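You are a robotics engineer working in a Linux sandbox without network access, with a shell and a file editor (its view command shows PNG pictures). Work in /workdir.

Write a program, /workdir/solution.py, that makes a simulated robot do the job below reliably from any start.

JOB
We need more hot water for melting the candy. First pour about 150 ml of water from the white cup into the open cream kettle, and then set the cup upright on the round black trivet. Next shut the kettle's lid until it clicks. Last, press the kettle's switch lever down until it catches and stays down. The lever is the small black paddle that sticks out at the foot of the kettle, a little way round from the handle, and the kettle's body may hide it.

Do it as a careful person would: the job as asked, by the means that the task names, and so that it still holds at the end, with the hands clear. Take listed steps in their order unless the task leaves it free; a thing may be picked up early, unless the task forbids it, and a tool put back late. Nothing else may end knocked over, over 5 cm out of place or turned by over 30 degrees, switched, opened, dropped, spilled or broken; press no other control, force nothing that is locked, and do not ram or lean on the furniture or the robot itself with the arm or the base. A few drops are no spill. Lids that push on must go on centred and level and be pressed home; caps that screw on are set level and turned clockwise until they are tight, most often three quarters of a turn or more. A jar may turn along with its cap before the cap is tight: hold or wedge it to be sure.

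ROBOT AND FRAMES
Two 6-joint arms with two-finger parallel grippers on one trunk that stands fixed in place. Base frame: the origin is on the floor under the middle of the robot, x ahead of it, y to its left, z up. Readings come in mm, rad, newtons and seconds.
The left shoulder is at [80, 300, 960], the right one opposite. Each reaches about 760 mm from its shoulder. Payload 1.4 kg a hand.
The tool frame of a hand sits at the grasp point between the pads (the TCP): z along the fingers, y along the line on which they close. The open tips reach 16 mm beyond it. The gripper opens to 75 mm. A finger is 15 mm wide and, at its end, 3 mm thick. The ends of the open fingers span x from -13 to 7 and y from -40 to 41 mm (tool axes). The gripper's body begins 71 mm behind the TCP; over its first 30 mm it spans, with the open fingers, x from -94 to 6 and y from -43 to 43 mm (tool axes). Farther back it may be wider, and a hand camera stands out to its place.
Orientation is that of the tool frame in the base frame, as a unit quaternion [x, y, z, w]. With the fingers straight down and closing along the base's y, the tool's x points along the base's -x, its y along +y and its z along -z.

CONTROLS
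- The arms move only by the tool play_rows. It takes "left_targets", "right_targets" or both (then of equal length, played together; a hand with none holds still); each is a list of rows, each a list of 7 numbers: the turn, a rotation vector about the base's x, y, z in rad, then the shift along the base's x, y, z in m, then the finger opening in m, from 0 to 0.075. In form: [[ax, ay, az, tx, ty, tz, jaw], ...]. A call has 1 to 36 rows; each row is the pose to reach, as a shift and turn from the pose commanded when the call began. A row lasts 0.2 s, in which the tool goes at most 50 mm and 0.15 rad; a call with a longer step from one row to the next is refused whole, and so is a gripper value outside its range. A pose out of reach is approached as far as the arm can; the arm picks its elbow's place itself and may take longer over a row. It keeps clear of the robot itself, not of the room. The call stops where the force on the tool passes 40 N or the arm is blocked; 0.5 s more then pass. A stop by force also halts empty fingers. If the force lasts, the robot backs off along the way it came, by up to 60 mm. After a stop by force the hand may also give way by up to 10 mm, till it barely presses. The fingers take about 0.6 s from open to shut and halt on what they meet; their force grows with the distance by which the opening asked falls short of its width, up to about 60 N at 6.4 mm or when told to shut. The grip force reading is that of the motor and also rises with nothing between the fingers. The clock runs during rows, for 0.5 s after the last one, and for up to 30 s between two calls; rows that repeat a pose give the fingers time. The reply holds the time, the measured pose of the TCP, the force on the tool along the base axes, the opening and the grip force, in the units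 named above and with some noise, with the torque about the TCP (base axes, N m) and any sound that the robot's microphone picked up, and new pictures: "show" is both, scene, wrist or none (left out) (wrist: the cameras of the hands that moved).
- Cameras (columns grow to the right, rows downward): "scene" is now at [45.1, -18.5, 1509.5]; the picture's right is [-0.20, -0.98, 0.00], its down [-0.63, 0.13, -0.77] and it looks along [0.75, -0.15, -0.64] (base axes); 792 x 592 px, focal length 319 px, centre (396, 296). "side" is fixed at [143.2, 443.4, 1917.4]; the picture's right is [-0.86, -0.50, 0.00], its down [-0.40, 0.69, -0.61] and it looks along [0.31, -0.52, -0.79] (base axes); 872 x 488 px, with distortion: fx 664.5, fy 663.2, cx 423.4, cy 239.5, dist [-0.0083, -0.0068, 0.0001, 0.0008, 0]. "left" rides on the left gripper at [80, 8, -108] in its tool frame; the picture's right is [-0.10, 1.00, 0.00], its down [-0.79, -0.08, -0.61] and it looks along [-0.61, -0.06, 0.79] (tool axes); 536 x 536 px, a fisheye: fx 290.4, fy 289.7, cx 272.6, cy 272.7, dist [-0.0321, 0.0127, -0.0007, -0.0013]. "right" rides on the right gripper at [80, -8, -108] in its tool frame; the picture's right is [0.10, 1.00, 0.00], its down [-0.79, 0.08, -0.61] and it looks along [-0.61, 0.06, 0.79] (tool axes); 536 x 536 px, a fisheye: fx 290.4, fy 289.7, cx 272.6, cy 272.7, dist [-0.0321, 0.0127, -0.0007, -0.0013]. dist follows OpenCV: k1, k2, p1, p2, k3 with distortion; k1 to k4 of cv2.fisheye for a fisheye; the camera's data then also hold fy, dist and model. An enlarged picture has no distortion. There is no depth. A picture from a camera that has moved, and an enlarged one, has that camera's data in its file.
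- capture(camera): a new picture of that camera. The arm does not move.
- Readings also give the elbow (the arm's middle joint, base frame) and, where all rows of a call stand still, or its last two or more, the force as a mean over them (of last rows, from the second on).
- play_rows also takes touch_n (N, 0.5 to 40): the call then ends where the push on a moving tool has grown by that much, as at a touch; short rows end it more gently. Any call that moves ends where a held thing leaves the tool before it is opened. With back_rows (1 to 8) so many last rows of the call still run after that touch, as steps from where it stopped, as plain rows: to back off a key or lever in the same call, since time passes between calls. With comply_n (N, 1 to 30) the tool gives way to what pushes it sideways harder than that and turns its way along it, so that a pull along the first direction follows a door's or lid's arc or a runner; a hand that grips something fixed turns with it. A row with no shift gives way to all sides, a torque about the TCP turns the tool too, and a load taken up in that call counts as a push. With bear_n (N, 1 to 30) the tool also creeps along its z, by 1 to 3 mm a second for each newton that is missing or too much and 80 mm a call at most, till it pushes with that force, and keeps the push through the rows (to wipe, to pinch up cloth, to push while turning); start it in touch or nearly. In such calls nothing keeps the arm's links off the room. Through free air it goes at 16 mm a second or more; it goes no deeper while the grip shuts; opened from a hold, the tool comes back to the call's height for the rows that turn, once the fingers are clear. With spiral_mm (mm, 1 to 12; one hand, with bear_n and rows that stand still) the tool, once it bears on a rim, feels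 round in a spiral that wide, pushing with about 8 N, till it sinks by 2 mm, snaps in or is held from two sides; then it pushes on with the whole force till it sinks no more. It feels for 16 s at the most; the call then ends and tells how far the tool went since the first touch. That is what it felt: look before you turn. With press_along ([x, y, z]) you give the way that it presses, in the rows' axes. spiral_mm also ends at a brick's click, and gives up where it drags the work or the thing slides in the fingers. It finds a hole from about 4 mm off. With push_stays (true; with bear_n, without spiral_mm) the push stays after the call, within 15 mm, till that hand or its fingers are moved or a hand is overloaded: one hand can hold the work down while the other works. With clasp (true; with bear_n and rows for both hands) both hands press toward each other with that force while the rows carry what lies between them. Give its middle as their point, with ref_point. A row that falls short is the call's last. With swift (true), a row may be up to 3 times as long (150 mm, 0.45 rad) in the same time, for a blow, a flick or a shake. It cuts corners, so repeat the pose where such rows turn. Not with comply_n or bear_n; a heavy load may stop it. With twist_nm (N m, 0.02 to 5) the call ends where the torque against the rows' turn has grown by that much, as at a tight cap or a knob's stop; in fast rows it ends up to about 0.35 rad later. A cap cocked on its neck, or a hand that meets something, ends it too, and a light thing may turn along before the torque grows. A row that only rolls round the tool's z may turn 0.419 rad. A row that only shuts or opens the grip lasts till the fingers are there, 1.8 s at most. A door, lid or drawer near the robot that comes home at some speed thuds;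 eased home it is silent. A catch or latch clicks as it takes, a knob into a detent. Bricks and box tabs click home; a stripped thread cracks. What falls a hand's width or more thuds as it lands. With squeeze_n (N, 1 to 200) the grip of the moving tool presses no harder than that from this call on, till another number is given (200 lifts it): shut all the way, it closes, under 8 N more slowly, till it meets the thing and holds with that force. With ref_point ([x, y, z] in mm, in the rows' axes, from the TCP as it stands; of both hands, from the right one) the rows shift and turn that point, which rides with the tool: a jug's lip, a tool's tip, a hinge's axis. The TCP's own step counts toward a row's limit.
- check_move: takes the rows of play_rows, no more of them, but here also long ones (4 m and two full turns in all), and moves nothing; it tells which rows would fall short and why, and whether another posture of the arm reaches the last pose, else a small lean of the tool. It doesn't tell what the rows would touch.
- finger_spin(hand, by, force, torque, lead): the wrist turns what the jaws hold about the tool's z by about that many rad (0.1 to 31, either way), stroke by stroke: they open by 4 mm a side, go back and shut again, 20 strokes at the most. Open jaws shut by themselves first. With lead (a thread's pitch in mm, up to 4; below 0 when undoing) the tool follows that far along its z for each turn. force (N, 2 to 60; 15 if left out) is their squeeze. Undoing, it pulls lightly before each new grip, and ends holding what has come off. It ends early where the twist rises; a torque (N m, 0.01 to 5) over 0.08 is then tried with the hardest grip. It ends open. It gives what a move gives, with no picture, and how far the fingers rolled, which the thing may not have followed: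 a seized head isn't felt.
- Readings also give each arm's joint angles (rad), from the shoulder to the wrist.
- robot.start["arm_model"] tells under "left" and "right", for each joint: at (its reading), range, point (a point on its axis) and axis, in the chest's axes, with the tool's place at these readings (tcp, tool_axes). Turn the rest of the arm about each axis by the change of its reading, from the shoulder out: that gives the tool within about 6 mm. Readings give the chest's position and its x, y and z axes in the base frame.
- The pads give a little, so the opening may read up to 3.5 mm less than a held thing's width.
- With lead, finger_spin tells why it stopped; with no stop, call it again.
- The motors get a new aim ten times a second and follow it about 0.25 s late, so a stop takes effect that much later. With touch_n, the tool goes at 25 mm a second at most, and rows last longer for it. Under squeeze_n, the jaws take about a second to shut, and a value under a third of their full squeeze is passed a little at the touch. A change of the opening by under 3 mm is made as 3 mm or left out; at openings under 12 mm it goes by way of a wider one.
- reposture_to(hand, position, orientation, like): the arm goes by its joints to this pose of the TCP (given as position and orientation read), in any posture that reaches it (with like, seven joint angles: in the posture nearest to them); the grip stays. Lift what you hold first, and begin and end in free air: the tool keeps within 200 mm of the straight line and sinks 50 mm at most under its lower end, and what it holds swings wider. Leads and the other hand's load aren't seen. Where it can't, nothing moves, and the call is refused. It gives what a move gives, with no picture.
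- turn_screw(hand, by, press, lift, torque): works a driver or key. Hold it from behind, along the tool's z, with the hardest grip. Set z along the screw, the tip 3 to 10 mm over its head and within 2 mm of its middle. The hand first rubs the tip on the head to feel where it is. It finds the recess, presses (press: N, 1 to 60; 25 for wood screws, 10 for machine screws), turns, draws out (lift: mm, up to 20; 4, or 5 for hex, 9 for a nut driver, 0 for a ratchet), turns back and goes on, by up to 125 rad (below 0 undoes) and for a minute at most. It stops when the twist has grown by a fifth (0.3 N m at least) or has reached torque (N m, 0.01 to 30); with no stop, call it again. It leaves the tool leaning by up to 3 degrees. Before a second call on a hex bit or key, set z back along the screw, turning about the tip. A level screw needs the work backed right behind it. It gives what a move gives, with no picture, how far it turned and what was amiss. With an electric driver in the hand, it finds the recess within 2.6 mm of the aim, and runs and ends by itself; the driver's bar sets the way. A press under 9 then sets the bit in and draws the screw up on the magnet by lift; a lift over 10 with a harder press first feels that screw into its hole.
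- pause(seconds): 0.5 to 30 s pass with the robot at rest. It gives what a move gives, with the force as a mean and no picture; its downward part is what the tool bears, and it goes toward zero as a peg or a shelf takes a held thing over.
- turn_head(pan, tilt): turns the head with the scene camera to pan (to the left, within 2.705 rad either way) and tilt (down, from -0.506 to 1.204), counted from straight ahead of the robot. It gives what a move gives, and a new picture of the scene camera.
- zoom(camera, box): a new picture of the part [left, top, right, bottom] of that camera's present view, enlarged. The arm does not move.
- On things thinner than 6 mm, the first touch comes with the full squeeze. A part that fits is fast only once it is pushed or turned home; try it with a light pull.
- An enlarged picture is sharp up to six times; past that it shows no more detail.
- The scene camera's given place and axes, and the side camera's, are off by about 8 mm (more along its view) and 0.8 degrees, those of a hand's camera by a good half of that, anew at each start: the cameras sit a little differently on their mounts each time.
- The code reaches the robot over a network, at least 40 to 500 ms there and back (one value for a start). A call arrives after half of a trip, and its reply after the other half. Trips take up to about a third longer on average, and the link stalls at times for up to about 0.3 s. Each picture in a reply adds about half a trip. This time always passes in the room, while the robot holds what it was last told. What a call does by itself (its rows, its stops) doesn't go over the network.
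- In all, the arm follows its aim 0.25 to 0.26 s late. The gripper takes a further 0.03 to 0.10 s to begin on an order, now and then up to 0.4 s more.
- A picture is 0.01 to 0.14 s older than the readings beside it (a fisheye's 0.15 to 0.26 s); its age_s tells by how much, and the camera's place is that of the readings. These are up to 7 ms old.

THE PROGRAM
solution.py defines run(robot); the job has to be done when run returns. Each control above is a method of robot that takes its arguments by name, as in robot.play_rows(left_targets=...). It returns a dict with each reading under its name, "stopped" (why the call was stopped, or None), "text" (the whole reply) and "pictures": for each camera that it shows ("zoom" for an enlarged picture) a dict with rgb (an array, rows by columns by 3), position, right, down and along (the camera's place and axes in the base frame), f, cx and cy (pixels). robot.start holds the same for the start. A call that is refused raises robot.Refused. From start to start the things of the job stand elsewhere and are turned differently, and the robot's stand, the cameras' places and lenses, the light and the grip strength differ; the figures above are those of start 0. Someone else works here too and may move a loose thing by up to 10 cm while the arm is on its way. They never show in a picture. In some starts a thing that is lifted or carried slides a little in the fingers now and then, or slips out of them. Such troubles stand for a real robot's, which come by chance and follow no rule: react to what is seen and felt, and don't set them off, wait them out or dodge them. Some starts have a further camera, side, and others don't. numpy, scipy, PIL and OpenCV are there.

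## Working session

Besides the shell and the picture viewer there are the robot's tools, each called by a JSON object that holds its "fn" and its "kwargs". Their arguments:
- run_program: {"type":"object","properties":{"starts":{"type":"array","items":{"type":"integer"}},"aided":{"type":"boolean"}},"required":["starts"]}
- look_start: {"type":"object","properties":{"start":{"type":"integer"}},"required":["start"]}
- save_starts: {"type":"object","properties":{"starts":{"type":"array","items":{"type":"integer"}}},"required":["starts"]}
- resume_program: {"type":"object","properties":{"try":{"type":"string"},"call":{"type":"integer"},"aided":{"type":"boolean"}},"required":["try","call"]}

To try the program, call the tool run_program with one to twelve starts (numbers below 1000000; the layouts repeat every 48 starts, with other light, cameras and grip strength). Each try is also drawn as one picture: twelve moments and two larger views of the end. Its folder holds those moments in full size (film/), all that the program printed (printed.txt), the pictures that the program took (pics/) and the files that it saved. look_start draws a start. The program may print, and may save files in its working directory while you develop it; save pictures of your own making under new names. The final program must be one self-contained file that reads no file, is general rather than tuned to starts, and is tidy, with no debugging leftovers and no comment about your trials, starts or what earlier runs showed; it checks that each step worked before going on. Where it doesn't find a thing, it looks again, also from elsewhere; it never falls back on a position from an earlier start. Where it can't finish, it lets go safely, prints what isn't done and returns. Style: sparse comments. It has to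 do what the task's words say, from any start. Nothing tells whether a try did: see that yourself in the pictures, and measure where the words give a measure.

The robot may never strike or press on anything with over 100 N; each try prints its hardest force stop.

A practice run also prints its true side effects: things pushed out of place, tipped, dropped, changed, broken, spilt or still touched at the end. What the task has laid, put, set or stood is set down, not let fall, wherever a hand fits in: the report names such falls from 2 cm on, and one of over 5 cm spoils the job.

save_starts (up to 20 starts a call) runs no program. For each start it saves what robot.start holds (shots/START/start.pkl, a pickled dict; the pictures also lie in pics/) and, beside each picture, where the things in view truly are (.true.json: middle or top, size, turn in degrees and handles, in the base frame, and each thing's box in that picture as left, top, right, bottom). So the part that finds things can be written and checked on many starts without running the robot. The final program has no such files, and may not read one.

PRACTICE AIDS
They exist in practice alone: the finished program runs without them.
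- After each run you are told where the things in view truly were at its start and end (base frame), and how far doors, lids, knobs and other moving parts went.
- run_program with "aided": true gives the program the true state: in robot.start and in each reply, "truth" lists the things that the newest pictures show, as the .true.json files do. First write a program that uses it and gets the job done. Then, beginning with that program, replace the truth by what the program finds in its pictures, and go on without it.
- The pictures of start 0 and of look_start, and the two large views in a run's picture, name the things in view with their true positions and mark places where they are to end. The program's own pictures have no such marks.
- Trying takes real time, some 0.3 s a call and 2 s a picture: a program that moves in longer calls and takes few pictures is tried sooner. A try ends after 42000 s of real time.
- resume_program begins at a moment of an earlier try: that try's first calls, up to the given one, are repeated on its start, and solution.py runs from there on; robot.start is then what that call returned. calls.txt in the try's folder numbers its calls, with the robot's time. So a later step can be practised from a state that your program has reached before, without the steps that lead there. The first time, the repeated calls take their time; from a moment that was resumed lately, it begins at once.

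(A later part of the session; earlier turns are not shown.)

```bash
cd /workdir; cat src/d_plan.py src/e_see.py
```

```text
# ---------------------------------------------------------------- planning

def excess(v):
    return np.maximum(v, 0)


def minimise(cost, low, high, count=900, rounds=22):
    """Evolutionary search within a box; `cost` rates many candidates at once."""
    rng = np.random.default_rng(0)
    low, high = np.array(low, float), np.array(high, float)
    x = rng.uniform(low, high, (count, len(low)))
    c = cost(x)
    for k in range(rounds):
        keep = np.argsort(c)[:30]
        x, c = x[keep], c[keep]
        a, b, base = (x[rng.integers(n, size=120)] for n in (30, 30, max(4, 30 - 2 * k)))
        new = base + 0.6 * (a - b) + rng.normal(size=base.shape) * (high - low) * 0.05 * 0.85**k
        new = np.clip(new, low, high)
        x, c = np.vstack([x, new]), np.r_[c, cost(new)]
    return x[c.argmin()], c.min()


def strain(q, span):
    """Zero for an easy posture, 100 and more for one that the arm cannot take."""
    return 0.02 * excess(span - 480)**2 + 25 * excess(span - 508) + 1200 * excess(0.2 - joint_room(q))


def crowding(gap, wanted):
    return 100 * (excess(wanted - gap) / wanted)**2


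class Scene:
    """What stands on the counter, as far as it is known."""

    def __init__(self, kettle=None, cup=None, trivet=None):
        self.kettle, self.cup, self.trivet = kettle, cup, trivet

    def gap(self, points, lid=None):
        gaps = [points[..., 2] - COUNTER - 6] + ([self.kettle.gap(points, lid)] if self.kettle else [])
        for top, radius in ((self.cup, 45), (self.trivet, 90)):
            if top is not None:
                gaps.append(corner_gap(norm(points[..., :2] - top[:2]) - radius, points[..., 2] - top[2]))
        return np.min(gaps, axis=0)

    def arm_gaps(self, hand, q, jaw=0, lid=None):
        centres, radii = arm_balls(hand, q, jaw)
        return self.gap(centres, lid) - radii

    def route(self, hand, start, goal, jaw=0, hold=None):
        """Joint path that keeps clear of things and keeps a held cup from tilting further."""
        def rate(q):
            gap, tilt = self.arm_gaps(hand, q, jaw).min(-1), np.zeros(q.shape[:-1])
            if hold:
                rim, axes = hold.cup_pose(*tool_pose(hand, q))
                gap = np.minimum(gap, self.gap(placed(rim, axes, CUP_SHELL)).min(-1))
                tilt = tilt_of(axes)
            return gap, tilt

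        def path(bulge):
            return start + t * (goal - start) + 4 * t * (1 - t) * bulge[..., None, :]

        def cost(bulge):
            q = path(bulge)
            gap, tilt = rate(q)
            return (3 * excess(wanted - gap) + 6 * excess(tilt - steepest) + 1000 * excess(-joint_room(q))
                    + 1000 * excess(min(0.5, start[2], goal[2]) - q[..., 2])).max(-1) + 8 * norm(bulge)

        t = np.linspace(0, 1, 21)[:, None]
        ends, tilts = rate(np.array([start, goal]))
        wanted = np.interp(t[:, 0], [0, 0.3, 0.7, 1], np.minimum([ends[0], 45, 45, ends[1]], 45))
        steepest = max(tilts.max(), 20)
        bulge = np.zeros(6)
        if cost(bulge) > 3:
            bulge, worst = minimise(cost, [-0.6] * 6, [0.6] * 6, count=120, rounds=6)
            if worst > 70:
                raise Trouble(f"no free way for the {hand} arm")
        return path(bulge)[1:]


def fingertip(jaw, finger):
    return np.stack([0 * jaw + 2, finger * (jaw / 2 + 2), 0 * jaw + 7], -1)


def pointing(hand, target, angles, tip):
    axes = tool_axes(*np.moveaxis(angles, -1, 0))
    return joints_for(hand, target - axes @ tip, axes)


def yielding(hand, q, tip, force):
    """Cost of how far the joints give under a downward push, and of their running out of range."""
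    lever = jacobian(hand, q, tip)[..., 2]
    aim = q - lever * force / STIFFNESS
    return (lever**2 / STIFFNESS).sum(-1) + 100 * excess(0.05 - joint_room(aim))


def plan_sweep(scene, hand):
    """Joint path on which the shut fingertips tip the lid over, beside its knob."""
    kettle, tip = scene.kettle, fingertip(0.0, 0)
    angles = np.array([LID_OPEN + 28, LID_OPEN, 65, 48, 30])
    near = 27 * np.sign((shoulder(hand) - kettle.foot) @ kettle.axes[:, 1])
    spots = np.array([kettle.on_lid([-70, near, 13], a) for a in angles])

    def cost(x):
        q, span = pointing(hand, spots, x[:, None], tip)
        gaps = np.min([scene.arm_gaps(hand, q[:, k], lid=min(a, LID_OPEN)) for k, a in enumerate(angles)], axis=0)
        return strain(q, span).max(-1) + crowding(gaps[:, 10:].min(-1), 25) + 0.1 * abs(x[:, 2])

    ahead = bearing(kettle.foot - shoulder(hand))
    x, worst = minimise(cost, [ahead - 60, 0, -90], [ahead + 60, 70, 90], 300, 6)
    return worst, hand, pointing(hand, spots, x, tip)[0]


def plan_press(scene, hand, spot, jaw, finger, heights, rolls):
    """Orientation in which a fingertip (or both, with finger 0) can come down on a spot."""
    tip = fingertip(jaw, finger)
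    spots = spot + np.array(heights)[:, None] * UP
    touching = [(1 - finger) // 2 + k for k in (0, 2)] if finger else range(10)

    def cost(x):
        q, span = pointing(hand, spots, x[:, None], tip)
        gap = np.delete(scene.arm_gaps(hand, q, jaw), touching, -1).min((1, 2))
        return (strain(q, span).max(-1) + crowding(gap, 28) + yielding(hand, q[:, -1], tip, 30)
                + 0.05 * abs(x[:, 2]) + 2 * excess(28 - x[:, 1]))

    ahead = bearing(spot - shoulder(hand))
    x, worst = minimise(cost, [ahead - 80, 10, -rolls], [ahead + 80, 85, rolls], 500, 10)
    return worst, hand, jaw, tip, x


def plan_hover(scene, hand, spot, jaw, tip, angles, height):
    """Offset from a spot to a free place above it, from which the hand can move in straight."""
    offsets = np.array([(x, y, height) for x in range(-60, 61, 10) for y in range(-60, 61, 10)], float)
    q, span = pointing(hand, spot + offsets, angles, tip)
    cost = strain(q, span) + crowding(scene.arm_gaps(hand, q, jaw).min(-1), 55) + 0.1 * norm(offsets)
    return offsets[cost.argmin()]


class Hold:
    """How the cup, too wide for the jaws, sits in a pinch on its wall.

    The cup's frame lies in the middle of its rim, with x toward the pinch.
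    """

    def __init__(self, slant, sense, sunk=42.0):
        self.slant, self.sense = slant, sense
        tool = tool_axes(90.0 * sense, slant)
        chord = max(sunk * np.cos(np.radians(slant)) + 9 * np.sin(np.radians(slant)), 30)
        wall = (np.sqrt(CUP_BORE**2 - chord**2 / 4) + CUP_RADIUS) / 2
        self.axes = tool.T
        self.origin = np.array([7, 0, 19 - sunk]) - self.axes @ [wall, -sense * chord / 2, 0]

    def drooped(self):
        """The same hold once the cup hangs in it."""
        hold = copy.copy(self)
        hold.axes = self.axes @ turn(LEFT, -3.0)
        hold.origin = self.origin + (self.axes - hold.axes) @ [CUP_BORE, 0, -10]
        return hold

    def as_seen(self, tool, rim, cup_axes):
        hold = copy.copy(self)
        hold.origin, axis = (rim - tool[0]) @ tool[1], cup_axes[:, 2] @ tool[1]
        hold.axes = Rotation.align_vectors([axis], [self.axes[:, 2]])[0].as_matrix() @ self.axes
        return hold

    def cup_pose(self, position, axes):
        return position + axes @ self.origin, axes @ self.axes

    def joints(self, hand, rim, cup_axes):
        tool = cup_axes @ self.axes.T
        return joints_for(hand, rim - tool @ self.origin, tool)


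def plan_stand(scene, hand, hold, rim):
    """Cost and cup axes of the best side from which to pinch a cup that stands with its rim here."""
    axes = turn(UP, np.arange(0.0, 360, 5))
    q, span = hold.joints(hand, rim + np.array([0, 45])[:, None] * UP, axes[:, None])
    gap = Scene(scene.kettle, None, scene.trivet).arm_gaps(hand, q, 50).min((1, 2))
    cost = strain(q, span).max(-1) + crowding(gap, 45) + 10 * (q[:, 0, 4] - np.pi / 2)**2 + 5 * q[:, 0, 5]**2
    return cost.min(), axes[cost.argmin()]


class Pour:
    """The cup's way over the kettle, as a function of its tilt."""

    def __init__(self, scene, hand, hold, first, last, eye):
        self.scene, self.hand, self.hold, self.eye = scene, hand, hold, eye
        self.knots = np.array([min(first - 14, 33), first - 2, (first + last) / 2 + 2, last + 6])
        self.home = bearing(eye - scene.kettle.foot)
        twist = bearing(scene.kettle.foot - shoulder(hand)) - 90 * hold.sense
        low = [self.home - 70, twist - 70, -30, -45, -60, -60, -28, -28, -28, -28, 30, 20, 20, 20]
        high = [self.home + 70, twist + 70, 30, 45, 60, 60, 28, 28, 28, 28, 115, 90, 70, 60]
        self.shape, self.cost = minimise(self.rate, low, high, 400, 30)

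    def cup_pose(self, tilt, shape=None):
        x = self.shape if shape is None else shape
        mix = np.stack([np.interp(tilt, self.knots, one) for one in np.eye(4)], -1)
        late = mix @ [0, 0, 0.5, 1]
        toward, twist = (x[..., None, k] + late * x[..., None, k + 2] for k in (0, 1))
        shift = mix[:, :1] * x[..., None, 4:6] + np.c_[1 - late, late] @ x[..., 6:10].reshape(x.shape[:-1] + (2, 2))
        lip = self.scene.kettle.mouth + np.concatenate([shift, mix @ x[..., 10:, None]], -1)
        lean = turn(heading(toward + 90), tilt + 0 * toward)
        return lip - (lean @ heading(toward)[..., None])[..., 0] * 42, lean @ turn(UP, twist), lip, toward

    def joints(self, tilt):
        return self.hold.joints(self.hand, *self.cup_pose(np.atleast_1d(tilt))[:2])[0]

    def rate(self, x):
        kettle = self.scene.kettle
        tilts = np.interp([0, 1, 1.5, 2, 3], range(4), self.knots)
        rim, axes, lip, toward = self.cup_pose(tilts, x)
        q, span = self.hold.joints(self.hand, rim, axes)
        centres, radii = arm_balls(self.hand, q, 8)
        hand_gap = (kettle.gap(centres) - radii).min((1, 2))
        cup_gap = kettle.gap(placed(rim, axes, CUP_SHELL)).min((1, 2))
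        over = (lip - kettle.mouth)[:, 1:]
        landing = over + heading(toward[:, 1:]) * 1.8 * np.sqrt(over[..., 2:])
        off = np.maximum(norm(over[..., :2]), norm(landing[..., :2])).max(-1)
        sights = placed(rim[:, 0], axes[:, 0], revolve([(0, CUP_BORE)], 15))
        unseen = hidden(self.eye, sights, centres[:, 0, 10:], radii[10:]).mean(-1)
        return (strain(q, span).max(-1) + crowding(hand_gap, 30) + crowding(cup_gap, 26) + 0.025 * off**2
                + 0.25 * over[..., 2].mean(-1) + 80 * unseen**2 + 0.004 * ((toward - self.home)**2).mean(-1)
                + 0.06 * norm(x[:, 2:6]))


# ---------------------------------------------------------------- seeing

DARK, LIGHT, PINK, CREAM = (1, 0, 0), (-1, 0, 0), (0, -0.6, 0.55), (0, 0.4, 0.5)  # what lies inside an edge


class View:
    """A picture with its camera. Edges are judged by brightness and by the cup's pinkish white."""

    def __init__(self, picture, hand=None):
        self.picture, self.rgb, self.hand = picture, picture["rgb"], hand
        self.eye = np.array(picture["position"], float)
        self.axes = np.array([picture[k] for k in ("right", "down", "along")], float).T
        self.focal = np.array([picture["f"], picture.get("fy") or picture["f"]])
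        self.centre = np.array([picture["cx"], picture["cy"]]) - 0.5
        self.size = np.array(self.rgb.shape[1::-1])
        self.fisheye = picture.get("model") == "fisheye"
        rgb = self.rgb.astype(np.float32) + 12
        self.tones = np.dstack([rgb.mean(-1) / np.percentile(rgb, 75), np.log(rgb) @ np.float32([0.65, -1, 0.35])])
        self.slopes = {}

    def project(self, points):
        p = (points - self.eye) @ self.axes
        if not self.fisheye:
            return self.centre + self.focal * p[..., :2] / np.maximum(p[..., 2:], 1)
        off = np.hypot(p[..., :1], p[..., 1:2]) + 1e-9
        angle = np.arctan2(off, p[..., 2:])
        bent = angle * np.polyval([*self.picture["dist"][::-1], 1], angle**2)
        return self.centre + self.focal * p[..., :2] * bent / off

    def rays(self, step):
        p = (np.dstack(np.meshgrid(*(np.arange(0, n, step) for n in self.size))) - self.centre) / self.focal
        off = norm(p) + 1e-9
        return unit(np.dstack([p, off / np.tan(off) if self.fisheye else 1 + 0 * off])) @ self.axes.T

    def shows(self, points):
        uv = self.project(points)
        within = ((uv > 4) & (uv < self.size - 5)).all(-1)
        if self.fisheye:
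            within &= norm(uv - self.centre) < 0.55 * self.size[0]
        return within & ~hidden(self.eye, points, *self.hand) if self.hand else within

    def contrast(self, uv, normals, kinds, blur):
        """How well edges of these kinds and directions fit the picture here, up to about 1."""
        if blur not in self.slopes:
            soft = cv2.GaussianBlur(self.tones, (0, 0), blur)
            down, right = (2.5 * blur * g for g in np.gradient(soft, axis=(0, 1)))
            window = np.ones((2 * round(1.5 * blur) + 1,) * 2)
            strongest = cv2.dilate(np.hypot(down, right), window) + np.float32([0.04, 0.012])
            self.slopes[blur] = np.dstack([right / strongest, down / strongest])
        flat = uv.reshape(-1, uv.shape[-2], 2).astype(np.float32)
        g = cv2.remap(self.slopes[blur], flat, None, cv2.INTER_LINEAR).reshape(uv.shape[:-1] + (4,))
        light, pink = (g[..., k] * normals[..., 0] + g[..., k + 2] * normals[..., 1] for k in (0, 1))
        return light * kinds[..., 0] + excess(pink * kinds[..., 1]) + abs(light) * kinds[..., 2]

    def edge(self, line, inside, kind):
        """Rows of point, outward direction in the picture and kind, along a line in space."""
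        uv = self.project(line)
        normals = unit(np.gradient(uv, axis=-2)[..., ::-1] * [1, -1] + 1e-9)
        normals *= np.sign(((uv - self.project(inside)[..., None, :]) * normals).sum((-1, -2), keepdims=True))
        return np.concatenate([line, normals, np.broadcast_to(kind, line.shape)], -1)

    def fit(self, edges, blur):
        return self.contrast(self.project(edges[..., :3]), edges[..., 3:5], edges[..., 5:], blur)

    def align(self, outline, origin, axes, leeway, grain):
        """Shifts and turns a thing, within the leeway, till its outline fits. Returns pose and fit."""
        leeway, used, fit = np.array(leeway) + 1e-6, np.zeros(6), 0

        def rate(x):
            turns = Rotation.from_rotvec(x[:, 3:], degrees=True).as_matrix()
            uv = self.project(placed(middle + x[:, :3], turns, edges[:, :3] - middle))
            return self.contrast(uv, edges[:, 3:5], edges[:, 5:], blur).mean(-1)

        for coarse, share, count in ((4.5, 1, 120), (2.5, 0.5, 160), (1.5, 0.3, 240), (1, 0.12, 400)):
            edges = outline(self, origin, axes)
            edges = edges[self.shows(edges[:, :3])]
            if len(edges) < 40:
                return origin, axes, 0
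            edges = edges[np.linspace(0, len(edges) - 1, min(count, len(edges))).astype(int)]
            middle = edges[:, :3].mean(0)
            blur = round(coarse * max(1.2, grain * self.focal[0] / norm(middle - self.eye)), 1)
            best, _ = minimise(lambda x: 0.02 * (((used + x) / leeway)**2).sum(-1) - rate(x),
                               -share * leeway, share * leeway, int(8000 * share), 30)
            fit, used = rate(best[None])[0], used + best
            turned = Rotation.from_rotvec(best[3:], degrees=True).as_matrix()
            origin, axes = middle + best[:3] + turned @ (origin - middle), turned @ axes
        return origin, axes, fit


def kettle_outline(lid, step=3):
    def outline(view, foot, axes):
        kettle, rays = Kettle(foot, axes, lid), view.rays(step)
        middle = kettle.at([25, 0, 150]) - view.eye
        chord = np.sqrt(excess(195**2 - middle @ middle + (rays @ middle)**2))
        depth, far = excess(rays @ middle - chord), rays @ middle + chord
        part = np.full(depth.shape, -1)
        for _ in range(60):
            live = (part < 0) & (depth < far)
            gaps = kettle.parts(view.eye + rays[live] * depth[live, None])
            depth[live] += gaps.min(0)
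            part[live] = np.where(gaps.min(0) < 0.3, gaps.argmin(0), -1)
        depth[part < 0] = np.inf
        rows = []
        for mask, kind in ((part > 2, DARK), (part == 0, CREAM)):
            valid = mask | (part <= 0)
            slope = np.dstack(np.gradient(-cv2.GaussianBlur(mask * 1.0, (0, 0), 1))[::-1])
            for a, b in ((np.s_[1:], np.s_[:-1]), (np.s_[:, 1:], np.s_[:, :-1])):
                on = (mask[a] != mask[b]) & valid[a] & valid[b]
                points = view.eye + (rays[a] + rays[b])[on] * np.minimum(depth[a], depth[b])[on, None] / 2
                rows.append(np.c_[points, unit((slope[a] + slope[b])[on] + 1e-9), np.tile(kind, (len(points), 1))])
        return np.vstack(rows)
    return outline


def finger_outline(jaw):
    def outline(view, position, axes):
        return np.vstack([view.edge(placed(position, axes, (np.linspace(a, b, n)[1:-1] + jaw / 2 * LEFT) * [1, s, 1]),
                                    position + axes @ [0, s * (jaw / 2 + 5), -30], DARK)
                          for s in (1, -1) for a, b, n in zip(FINGER, FINGER[1:], (22, 7, 5, 14, 18, 12))])
    return outline


def cup_outline(view, rim, axes):
    points = placed(rim, axes, revolve(CUP_OUTSIDE, 3))
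    sight = unit(rim - view.eye)
    right = unit(np.cross(view.axes[:, 1], sight))
    flat = (points - view.eye) @ np.c_[right, np.cross(sight, right)] / ((points - view.eye) @ sight)[:, None]
    hull = cv2.convexHull(np.float32(1000 * flat), returnPoints=False)[:, 0]
    hull = np.r_[hull, hull[0]]
    way = np.r_[0, np.cumsum(norm(np.diff(flat[hull], axis=0)))]
    line = np.stack([np.interp(np.linspace(0, way[-1], 170), way, column) for column in points[hull].T], 1)
    rows = [view.edge(line, rim - 40 * axes[:, 2], PINK)]
    if sight @ axes[:, 2] < -0.1:
        rows.append(view.edge(placed(rim, axes, revolve([(0, CUP_BORE)], 3)), rim, DARK))
    return np.vstack(rows)


def water_in(view, rim, axes):
    """Millilitres in the cup, from the height at which its lining changes colour; None if unseen."""
    way = np.linspace(0, len(CUP_INSIDE) - 1, 40000)
    z, r = (np.interp(way, range(len(CUP_INSIDE)), column)[:, None] for column in CUP_INSIDE.T)
    lining = r * heading(137.508 * np.arange(len(way))) + z * UP
    eye = (view.eye - rim) @ axes
    points = placed(rim, axes, lining[norm(lining + (eye - lining) * z / (z - eye[2])) < CUP_BORE - 1.5])
    points = points[view.shows(points)]
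    if len(points) < 500 or np.ptp(points[:, 2]) < 12:
        return None
    red = ndimage.map_coordinates(np.log(view.rgb + 12.0) @ [1, -1, 0], view.project(points).T[::-1], order=1)
    heights = points[:, 2] - rim[2]
    levels = np.arange(heights.min(), heights.max() - 8, 0.2)
    above = (heights - levels[:, None]) / 1.5
    weights = [excess(s * above) * np.exp(-above**2 / 2) + 1e-9 for s in (1, -1)]
    dry, wet = (w @ red / w.sum(1) for w in weights)
    step = (dry - wet) * np.minimum(1, weights[1].sum(1) / 50)
    return cup_volume(levels[step.argmax()], tilt_of(axes)) if step.max() > 0.02 else None


# Arcs by which things are spotted: radius, height, angles from the side facing the camera, kind.
KETTLE_ARCS = [(57, 211, -180, 170, DARK), (89, 2, -80, 80, DARK), (79, 36, -70, 70, LIGHT)]
CUP_ARCS = [(39, 95, -180, 170, DARK), (44, 95, 90, 270, PINK), (36, 2, -80, 80, PINK)]
TRIVET_ARCS = [(90, 12, -180, -5, DARK), (90, 12, 0, 175, DARK), (78, 14, -180, 170, LIGHT)]


def arc_outline(arcs, count):
    def outline(view, foot, axes=None):
        facing = bearing(view.eye - foot)[..., None]
        return np.concatenate([view.edge(foot[..., None, :] + r * heading(facing + np.linspace(a, b, count)) + z * UP,
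                                         foot + z * UP, kind) for r, z, a, b, kind in arcs], -2)
    return outline


def likely_places(view, arcs, height):
    """The few places at this height where a thing's arcs fit the picture best."""
    feet = np.dstack(np.meshgrid(np.arange(240.0, 860, 4), np.arange(-640.0, 640, 4), [height]))
    fits = np.array([view.fit(arc_outline(arcs, 20)(view, row), 1.2).mean(-1) for row in feet])
    peaks = (fits == ndimage.maximum_filter(fits, 21)) & (fits > 0.15)
    return feet[peaks][np.argsort(-fits[peaks])[:3]]


def glows(view, point):
    """Whether a blue lamp shines near this point."""
    red, _, blue = view.rgb[view.rays(1) @ unit(point - view.eye) > 0.95].T.astype(int)
    return (blue - red > 70).sum() > 12
```

```bash
cd /workdir; cat src/f_rig.py src/g_job.py src/z_debug.py; cat dev/mk.sh dev/common.py dev/fs.py
```

```text
# ---------------------------------------------------------------- the robot

class Rig:
    """The robot's latest readings, its arms and its cameras."""

    def __init__(self, robot):
        self.robot, self.state, self.clicks = robot, dict(robot.start), 0
        self.overview = robot.start["pictures"]["scene"]
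        self.gaze = tuple(robot.start["head pan, tilt"])
        self.shifts = {camera: np.zeros(3) for camera in ("scene", *SIDE)}
        self.arms = {hand: Arm(self, hand) for hand in SIDE}

    def call(self, name, **arguments):
        reply = getattr(self.robot, name)(**arguments)
        self.state.update(reply)
        self.overview = (reply.get("pictures") or {}).get("scene", self.overview)
        self.clicks += any("heard" in line and "click" in line for line in reply["text"].splitlines())
        return reply

    @property
    def eye(self):
        return self.overview["position"] + self.shifts["scene"]

    def scene_view(self, picture):
        balls = [arm_balls(arm.hand, arm.q, arm.opening) for arm in self.arms.values()]
        view = View(picture, [np.concatenate(part) for part in zip(*balls)])
        view.eye += self.shifts["scene"]
        return view

    def looks(self):
        """Views of the counter: as the head stands, then to both sides, then ahead again."""
        self.call("capture", camera="scene")
        yield self.scene_view(self.overview)
        for aside in (-0.5, 0.5, 0):
            self.call("turn_head", pan=self.gaze[0] + aside, tilt=self.gaze[1])
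            yield self.scene_view(self.overview)

    def close_up(self, point, reach):
        view = self.scene_view(self.overview)
        half = view.size * np.clip(reach * view.focal[1] / ((point - view.eye) @ view.axes[:, 2]) / view.size[1],
                                   1 / 12, 1 / 2)
        middle = np.clip(view.project(point), half, view.size - half)
        box = np.r_[middle - half, middle + half].astype(int).tolist()
        return self.scene_view(self.call("zoom", camera="scene", box=box)["pictures"]["zoom"])

    def wrist_view(self, arm):
        """A hand's view, with its camera's place corrected by where the open fingers show."""
        view = View(self.call("capture", camera=arm.hand)["pictures"][arm.hand])
        position, axes = arm.pose
        if arm.opening > 40:
            seen, _, fit = view.align(finger_outline(arm.opening), position, axes, [11, 11, 11, 0, 0, 0], 0.5)
            if fit > 0.62:
                self.shifts[arm.hand] = (position - seen) @ axes
        view.eye += axes @ self.shifts[arm.hand]
        balls = hand_balls(arm.hand, arm.opening)[:-3]
        view.hand = placed(position, axes, balls[:, :3]), balls[:, 3]
        return view


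# ---------------------------------------------------------------- the job

WANTED = 150.0  # ml
REST = np.array([-0.75, -0.3, 1.75, 1.15, np.pi / 2, 0])
GOOD_FIT = 0.4


class Job:
    def __init__(self, robot):
        self.rig, self.scene = Rig(robot), Scene()
        self.carrier = self.hold = self.cup_home = None
        self.water = self.before = None
        self.poured = 0.0

    # ---- finding things

    def search(self, name, arcs, last, check):
        found = None if last is None else check(last)
        if found is not None:
            return found
        for view in self.rig.looks():
            for foot in likely_places(view, arcs, COUNTER):
                found = check(foot)
                if found is not None:
                    return found
        raise Trouble(f"the {name} is not to be seen")

    def find_kettle(self):
        known = self.scene.kettle

        def check(foot):
            def score(axes, lid, step):
                edges = kettle_outline(lid, step)(view, foot, axes)
                edges = edges[view.shows(edges[:, :3])]
                return view.fit(edges, step).mean() if len(edges) else 0

            view = self.rig.close_up(foot + 150 * UP, 200)
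            lid = known.lid if known else LID_OPEN
            turns = [known.axes] if known and foot is known.foot else turn(UP, np.arange(0.0, 360, 12))
            axes = max(turns, key=lambda a: score(a, lid, 9))
            foot, axes, fit = view.align(kettle_outline(lid), foot, axes, [25, 25, 25, 0, 0, 10], 1.2)
            if fit > GOOD_FIT - 0.03:
                return Kettle(foot, axes, max((LID_AJAR, 45.0, LID_OPEN), key=lambda a: score(axes, a, 3)))

        kettle = self.search("kettle", KETTLE_ARCS, known and known.foot, check)
        if not known:
            # The kettle stands on the counter, which tells how far the camera is off along its view.
            self.rig.shifts["scene"] = (kettle.foot[2] - COUNTER) * (0.7 * heading(bearing(kettle.foot)) - UP)
            kettle = Kettle(kettle.foot + self.rig.shifts["scene"], kettle.axes, kettle.lid)
        elif norm(kettle.at(PADDLE) - known.at(PADDLE)) < 15:
            kettle = Kettle(known.foot, known.axes, kettle.lid)
        self.scene.kettle = kettle
        return kettle

    def find_trivet(self):
        def check(foot):
            view = self.rig.close_up(foot, 130)
            foot, _, fit = view.align(arc_outline(TRIVET_ARCS, 80), foot, np.eye(3), [20, 20, 0, 0, 0, 0], 1.5)
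            return foot + TRIVET_TOP * UP if fit > GOOD_FIT else None

        last = self.scene.trivet
        self.scene.trivet = self.search("trivet", TRIVET_ARCS, None if last is None else last - TRIVET_TOP * UP, check)
        return self.scene.trivet

    def find_cup(self):
        def check(foot):
            view = self.rig.close_up(foot + 55 * UP, 85)
            rim, axes, fit = view.align(cup_outline, foot + CUP_HEIGHT * UP, np.eye(3), [25, 25, 22, 0, 0, 0], 0.5)
            if fit > GOOD_FIT:
                self.water = water_in(view, rim, axes) or min(self.water or 0, 90)
                return rim

        last = self.scene.cup
        self.scene.cup = self.search("cup", CUP_ARCS, None if last is None else last - CUP_HEIGHT * UP, check)
        return self.scene.cup

    def kettle_from(self, arm, kettle):
        """The kettle where this arm's own readings have it."""
        view = self.rig.wrist_view(arm)
        foot, axes, fit = view.align(kettle_outline(kettle.lid), kettle.foot, kettle.axes, [32, 32, 32, 7, 7, 7], 1.2)
        if fit < GOOD_FIT:
            raise Trouble("the kettle is not where it was seen")
        return Kettle(foot, axes, kettle.lid)

    def see_held_cup(self, from_wrist=False):
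        """Corrects the hold by a picture, and returns the water that shows."""
        rim, axes = self.hold.cup_pose(*self.carrier.pose)
        view = self.rig.wrist_view(self.carrier) if from_wrist else self.rig.close_up(rim - 35 * axes[:, 2], 100)
        rim, axes, fit = view.align(cup_outline, rim, axes, [30, 30, 30, 13, 13, 13], 0.5)
        if fit < GOOD_FIT:
            raise Trouble("the cup does not show in the hand")
        self.hold = self.hold.as_seen(self.carrier.pose, rim, axes)
        return None if from_wrist else water_in(view, rim, axes)

    # ---- moving

    def move(self, arm, path, **how):
        if not arm.follow(path, **how):
            raise Trouble(self.rig.state["stopped"] or f"the {arm.hand} arm fell short")
        if arm is self.carrier and arm.opening < 1.5:
            raise Trouble("the cup has slipped out")

    def travel(self, arm, goal, jaw=None):
        if arm is self.carrier:
            self.move(arm, self.scene.route(arm.hand, arm.q, goal, arm.opening, self.hold), speed=100, spin=16, rest=2)
        else:
            self.move(arm, self.scene.route(arm.hand, arm.q, goal, max(jaw or 0, arm.opening)), jaw=jaw, rest=1)

    def withdraw(self):
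        """Takes every empty hand out of the way."""
        if self.carrier and self.carrier.opening < 1.5:
            self.carrier = self.hold = self.before = None
        for arm in self.rig.arms.values():
            if arm is self.carrier or abs(arm.q - REST).max() < 0.1:
                continue
            if arm.force.any():
                arm.follow([arm.q], force=0 * UP, lead=4, free=False)
                arm.grip(max(arm.opening, 50))
            position = arm.pose[0]
            if not self.scene.kettle and position[2] < COUNTER + 40:
                self.move(arm, [joints_for(arm.hand, position + [-35, 0, 115], tool_axes(0.0, 70.0))[0]])
            self.travel(arm, REST)

    def press(self, arm, forces, lean=0.0):
        """Bears down harder and harder till something clicks, and eases off again."""
        q, start, clicks = arm.q, arm.pose[0], self.rig.clicks
        ahead = heading(bearing(start - shoulder(arm.hand)))
        for force in forces:
            moved = arm.follow([q], force=force * UP - lean * excess(force - 8) * ahead, lead=3, free=False)
            if not moved or self.rig.clicks > clicks or norm(arm.pose[0] - start) > 30:
                break
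        arm.follow([q], force=UP, lead=5, free=False)
        return self.rig.clicks > clicks

    # ---- the cup

    def plan_pour(self, hand, hold):
        left = excess(self.water + self.poured - WANTED)
        return Pour(self.scene, hand, hold, spilling_tilt(self.water), spilling_tilt(left), self.rig.eye)

    def choose_hold(self, pouring):
        stands = self.scene.cup, self.scene.trivet + CUP_HEIGHT * UP
        options = []
        for hand in sorted(SIDE, key=lambda h: norm(shoulder(h) - stands[1])):
            for slant in (35.0, 30.0, 25.0, 20.0):
                hold = Hold(slant, -SIDE[hand])
                cost = sum(excess(plan_stand(self.scene, hand, hold, rim)[0] - 25) for rim in stands)
                if pouring:
                    cost += self.plan_pour(hand, hold.drooped()).cost
                if cost < 70:
                    return hand, hold
                options.append((cost - slant, hand, hold))
        cost, hand, hold = min(options, key=lambda option: option[0])
        if cost > 220:
            raise Trouble("neither arm reaches cup, kettle and trivet")
        return hand, hold

    def pick_cup(self, pouring):
        self.find_trivet()
        rim = self.find_cup()
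        if pouring and self.water + self.poured < 0.85 * WANTED:
            raise Trouble("there is too little water in the cup")
        hand, hold = self.choose_hold(pouring)
        arm, axes = self.rig.arms[hand], plan_stand(self.scene, hand, hold, rim)[1]

        def above(height):
            return hold.joints(hand, rim + height * axes[:, 2], axes)[0]

        self.travel(arm, above(85), jaw=50)
        for height in (58, 40):
            self.move(arm, [above(height)], speed=60, rest=1)
            rim, axes, fit = self.rig.wrist_view(arm).align(cup_outline, rim, axes, [32, 32, 32, 6, 6, 0], 0.6)
            if fit < GOOD_FIT:
                raise Trouble("the cup is not where it was seen")
        self.move(arm, [above(30), above(-2)], speed=40)
        arm.grip(0, 6)
        if arm.opening < 5:
            arm.grip(50)
            self.move(arm, [above(60)], speed=60)
            raise Trouble("the fingers missed the cup's wall")
        self.carrier, self.hold, self.cup_home, self.scene.cup = arm, hold, self.scene.cup, None
        arm.force_at = hold.origin - 55 * hold.axes[:, 2]
        self.move(arm, [above(35)], force=cup_weight(self.water), lead=4, speed=50)
        self.see_held_cup(from_wrist=True)

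    def set_cup_down(self, place):
        """Stands the cup with its rim at place(), which is asked again once the cup is over it."""
        arm, rim = self.carrier, place()

        def above(height):
            return self.hold.joints(arm.hand, rim + height * UP, axes)[0]

        self.see_held_cup(from_wrist=True)
        for _ in range(3):
            axes = plan_stand(self.scene, arm.hand, self.hold, rim)[1]
            self.travel(arm, above(50))
            aimed, rim = rim, place()
            if norm(rim - aimed) < 20:
                break
        self.see_held_cup()
        self.move(arm, [above(35), above(22)], speed=50, spin=15, rest=1)
        self.see_held_cup()
        self.carrier, self.scene.cup = None, rim
        arm.follow([above(12), above(-4)], speed=25, free=False)
        arm.follow([above(-4)], force=0 * UP, lead=5, free=False)
        arm.grip(14)
        arm.grip(40, 3)
        position, tool = arm.pose
        self.move(arm, [joints_for(arm.hand, position + 55 * UP, tool)[0]], speed=60)

    # ---- the steps

    def pour(self):
        if not self.carrier:
            self.find_kettle()
            self.pick_cup(pouring=True)
        arm, plan = self.carrier, self.plan_pour(self.carrier.hand, self.hold)
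        lag, tilt = 3.5, None  # the cup tilts less than the hand, as it gives in the pinch
        for _ in range(9):
            self.travel(arm, plan.joints(plan.knots[0])[0])
            aimed, water = self.hold, self.see_held_cup()
            plan.hold = self.hold
            if water is None:
                self.move(arm, plan.joints(plan.knots[0] + 8), speed=60, spin=16, rest=3)
                water = self.see_held_cup()
            if water is None:
                raise Trouble("the water in the cup does not show")
            if self.before is not None:
                self.poured += self.before - water
                if tilt:
                    lag = min(tilt - spilling_tilt(water) - 1, lag + 5) if self.before - water > 4 else lag + 2
            self.water, self.before = water, None
            if self.poured > WANTED - 10:
                print(f"Poured about {self.poured:.0f} ml.")
                return
            stood = self.scene.kettle.foot
            if self.find_kettle().foot is not stood or plan.rate(plan.shape[None])[0] > plan.cost + 40:
                plan = self.plan_pour(arm.hand, self.hold)
            elif norm(self.hold.origin - aimed.origin) < 12:
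                left = excess(water + self.poured - WANTED)
                tilt, self.before = spilling_tilt(left) + lag, water
                path = plan.joints(np.linspace(plan.knots[0], tilt, 12))
                self.move(arm, path, speed=60, spin=16, force=cup_weight(left), rest=8)
                self.move(arm, path[-2::-1], speed=60, spin=18)
        raise Trouble("the water does not run as it should")

    def stand_cup(self):
        if not self.carrier and norm((self.find_cup() - self.find_trivet())[:2]) > 45:
            self.pick_cup(pouring=False)
        if self.carrier:
            self.set_cup_down(lambda: self.find_trivet() + CUP_HEIGHT * UP)
            self.withdraw()
        if norm((self.find_cup() - self.scene.trivet)[:2]) > 45:
            raise Trouble("the cup is off the middle of the trivet")

    def shut_lid(self):
        clicks = self.rig.clicks
        if self.find_kettle().lid > LID_AJAR:
            _, hand, path = min((plan_sweep(self.scene, hand) for hand in SIDE), key=lambda plan: plan[0])
            self.travel(self.rig.arms[hand], path[0], jaw=0)
            self.move(self.rig.arms[hand], path, speed=50, free=False)
            self.scene.kettle.lid = LID_AJAR
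            self.withdraw()
            if self.find_kettle().lid > LID_AJAR:
                raise Trouble("the lid did not come down")
            if self.rig.clicks > clicks:
                return
        kettle = self.scene.kettle
        knob = kettle.on_lid(KNOB, LID_AJAR)
        _, hand, jaw, tip, angles = min((plan_press(self.scene, hand, knob, 60.0, 0, [20, -5], 1) for hand in SIDE),
                                        key=lambda plan: plan[0])
        arm = self.rig.arms[hand]
        arm.force_at = tip = tip + [3, 0, -6]
        hover = plan_hover(self.scene, hand, knob, jaw, tip, angles, 55)

        def at(offset):
            return pointing(hand, kettle.on_lid(KNOB, LID_AJAR) + offset, angles, tip)[0]

        self.travel(arm, at(hover), jaw)
        kettle = self.kettle_from(arm, kettle)
        self.move(arm, [at(24 * UP)], speed=50, rest=1)
        kettle = self.kettle_from(arm, kettle)
        self.move(arm, [at(16 * UP), at(-2 * UP)], speed=35, free=False)
        self.move(arm, [at(-2 * UP)], force=2.5 * UP, lead=3, free=False)
        arm.grip(0, 5)
        clicked = arm.opening > 8 and self.press(arm, (8, *range(12, 33, 2)), lean=0.25)
        arm.grip(jaw)
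        self.move(arm, [at(24 * UP), at(hover)], force=0 * UP, speed=60)
        if not clicked:
            raise Trouble("the lid did not click")

    def switch_on(self):
        kettle = self.find_kettle()
        kettle.lid, paddle = 0.0, kettle.at(PADDLE)
        _, hand, jaw, tip, angles = min((plan_press(self.scene, hand, paddle, 75.0, -SIDE[hand], [35, 5, -8], 115)
                                         for hand in SIDE), key=lambda plan: plan[0])
        arm = self.rig.arms[hand]
        arm.force_at = tip
        hover = plan_hover(self.scene, hand, paddle, jaw, tip, angles, 70)

        def at(offset):
            return pointing(hand, kettle.at(PADDLE) + offset, angles, tip)[0]

        self.travel(arm, at(hover), jaw)
        kettle = self.kettle_from(arm, kettle)
        self.move(arm, [at(32 * UP + hover * [0.15, 0.15, 0])], speed=60, rest=1)
        kettle = self.kettle_from(arm, kettle)
        clicks = self.rig.clicks
        self.move(arm, [at(20 * UP), at(5 * UP)], speed=25, free=False)
        self.press(arm, (3, 6, *range(10, 31, 4)))
        self.move(arm, [at(32 * UP)], force=0 * UP, speed=40, rest=1)
        lit = glows(self.rig.wrist_view(arm), kettle.at(PADDLE))
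        self.move(arm, [at(hover)], speed=60)
        if not lit and self.rig.clicks == clicks:
            raise Trouble("the lever did not catch")

    def let_go(self):
        if self.carrier:
            self.set_cup_down(lambda: self.cup_home)
            self.withdraw()

    def attempt(self, step):
        for _ in range(5):
            try:
                self.withdraw()
                step()
                return True
            except (Trouble, self.rig.robot.Refused) as trouble:
                print(f"Setback: {trouble}")
        return False


def run(robot):
    job = Job(robot)
    steps = [(job.pour, "pouring the water"), (job.stand_cup, "standing the cup on the trivet"),
             (job.shut_lid, "shutting the lid"), (job.switch_on, "switching the kettle on")]
    while steps and job.attempt(steps[0][0]):
        steps.pop(0)
    undone = [name for _, name in steps] + ([] if job.attempt(job.let_go) else ["taking the hands clear"])
    print("Not done: " + ", ".join(undone) + "." if undone else "Done.")


import pickle, sys
np.set_printoptions(precision=0, suppress=True, linewidth=200)
LOG=[]; SHOTS=[]; BRIEF=[]; JOB=[]
def log(*a): LOG.append('%3d %s'%(getattr(JOB[0].rig,'n',0),' '.join(str(x) for x in a)))
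def _wrap(cls,name,after):
    f=getattr(cls,name)
    def g(self,*a,**k):
        r=f(self,*a,**k); after(self,r,*a,**k); return r
    setattr(cls,name,g)
_wrap(Job,'__init__',lambda s,r,*a:JOB.append(s))
def _call(s,r,name,**k):
    s.n=getattr(s,'n',0)+1
    ex=[l for l in r['text'].split('\n') if 'heard' in l or 'out of reach' in l]
    if r.get('stopped') or ex: log('!!',r.get('stopped'),*ex)
    if r.get('stopped'): BRIEF.append('STOP@%d'%s.n)
_wrap(Rig,'call',_call)
def _align(v,r,outline,o,A,*a):
    fr=sys._getframe(2); who=fr.f_code.co_qualname.split('.')[1]
    log('align',who,'%.2f'%r[2],r[0],'d',r[0]-o,'tilt %.1f>%.1f'%(tilt_of(A),tilt_of(r[1])),'yaw %.0f'%bearing(r[1][:,0]),'open',[a.opening for a in JOB[0].rig.arms.values()])
    if who!='wrist_view':
        SHOTS.append(dict(who=who,n=JOB[0].rig.n,pic=dict(v.picture,rgb=cv2.imencode('.png',v.rgb)[1]),eye=v.eye.copy(),hand=v.hand,guess=(o,A),got=r,edges=outline(v,*r[:2]),args=a,pose={h:x.pose for h,x in JOB[0].rig.arms.items()}))
        if r[2]<.45: BRIEF.append('low:%s=%.2f'%(who,r[2]))
_wrap(View,'align',_align)
def _seen(s,r,*a,**k):
    log('water',r); BRIEF.append('o%.1f'%s.carrier.opening+('/%dml'%r if r else ''))
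_wrap(Job,'see_held_cup',_seen)
_wrap(Job,'choose_hold',lambda s,r,*a:BRIEF.append('%s%d %dml'%(r[0][0],r[1].slant,s.water)))
_wrap(Job,'plan_pour',lambda s,r,*a:log('pour plan',a[0],a[1].slant,'%.0f'%r.cost,r.shape))
def _follow(s,r,path,**k):
    who=sys._getframe(2).f_code.co_name
    if who=='move': who=sys._getframe(3).f_code.co_name
    log('  follow',s.hand,who,s.pose[0],'err',s.pose[0]-tool_pose(s.hand,np.array(path[-1]))[0],'F',s.force,np.array(s.rig.state[s.hand+'_ft_force']),'o',s.opening)
    if who=='press' and 'click' in s.rig.state['text']: BRIEF.append('%s:click%dN'%(s.hand[0],s.force[2]))
_wrap(Arm,'follow',_follow)
_glows=glows
def glows(*a):
    r=_glows(*a); BRIEF.append('lit' if r else 'UNLIT'); return r
_run=run
def run(robot):
    try: _run(robot)
    finally:
        print(*BRIEF,'t%d'%JOB[0].rig.state['clock']); open('log.txt','w').write('\n'.join(LOG)+'\n'); pickle.dump(SHOTS,open('fits.pkl','wb'))
cd /workdir/src; cat a_geo.py b_arm.py c_world.py d_plan.py e_see.py f_rig.py g_job.py > ../dev/S.py; cat ../dev/S.py z_debug.py > ../solution.py
import pickle, json, glob, os, numpy as np
def load(n):
    s=pickle.load(open(f'/workdir/shots/{n}/start.pkl','rb'))
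    T={}
    for f in sorted(glob.glob(f'/workdir/shots/{n}/pics/*.true.json')):
        cam=os.path.basename(f).split('_')[1].split('.')[0]
        for t in json.load(open(f))['things']:
            d=T.setdefault(t['name'],dict(t,boxes={}))
            if 'box' in t: d['boxes'][cam]=t['box']
    return s,T
def starts():
    return sorted(int(x) for x in os.listdir('/workdir/shots'))
import cv2
def pic(f):
    c=json.load(open(f.replace('.png','.json')))
    c={k:(np.array(v) if isinstance(v,list) else v) for k,v in c.items()}
    c['rgb']=cv2.imread(f)[...,::-1].copy(); return c
def shots(run):
    out={}
    for tag,p,T,pose,hold in pickle.load(open(f'/workdir/runs/{run}/shots.pkl','rb')):
        out[tag]=(dict(p,rgb=cv2.imdecode(p['rgb'],1)),T,pose,hold)
    return out
RUNS=['016_start0']+['018_start%d'%n for n in(1,8,13,16,27,29)]
def sheet(ims,cols,w,h=None,f='/workdir/v/a.png'):
    h=h or int(w*.75); out=[]
    for im in ims:
        k=min(w/im.shape[1],h/im.shape[0]); im=cv2.resize(im,None,fx=k,fy=k,interpolation=cv2.INTER_AREA)
        if im.ndim==2: im=np.dstack([im]*3)
        o=np.zeros((h+1,w+1,3),np.uint8); o[:im.shape[0],:im.shape[1]]=im; out.append(o)
    while len(out)%cols: out.append(out[0]*0)
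    cv2.imwrite(f,np.vstack([np.hstack(out[i:i+cols]) for i in range(0,len(out),cols)])[...,::-1])
np.set_printoptions(precision=1,suppress=True,linewidth=170)
def draw(view,edges,im=None,col=None,blur=1.3):
    im=view.rgb.copy() if im is None else im
    f=view.fit(edges,blur)
    for u,q in zip(view.project(edges[:,:3]),f):
        if np.isfinite(u).all() and abs(u).max()<5000: cv2.circle(im,(int(u[0]*8),int(u[1]*8)),6,col or ((0,255,0) if q>.2 else (255,0,0)),-1,cv2.LINE_AA,3)
    return im
# fs.py cols width run[:n,n|who] ...
import sys; from common import *; from S import *
def fits(run):
    out=pickle.load(open(glob.glob(f'/workdir/runs/{run}/fits.pkl')[0],'rb'))
    for s in out:
        s['v']=v=View(dict(s['pic'],rgb=cv2.imdecode(s['pic']['rgb'],1)),s['hand']); v.eye=s['eye']
    return out
if __name__=='__main__':
    ims=[]
    for a in sys.argv[3:]:
        run,_,sel=a.partition(':')
        for s in fits(run):
            if not sel or str(s['n']) in sel.split(',') or s['who'] in sel.split(','):
                e=s['edges']; e=e[s['v'].shows(e[:,:3])]; im=draw(s['v'],e) if len(e) else s['v'].rgb.copy(); cv2.putText(im,'%s %d %.2f'%(run[9:],s['n'],s['got'][2]),(6,30),0,1,(255,255,0),2); ims.append(im)
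    sheet(ims,int(sys.argv[1]),int(sys.argv[2]))
```

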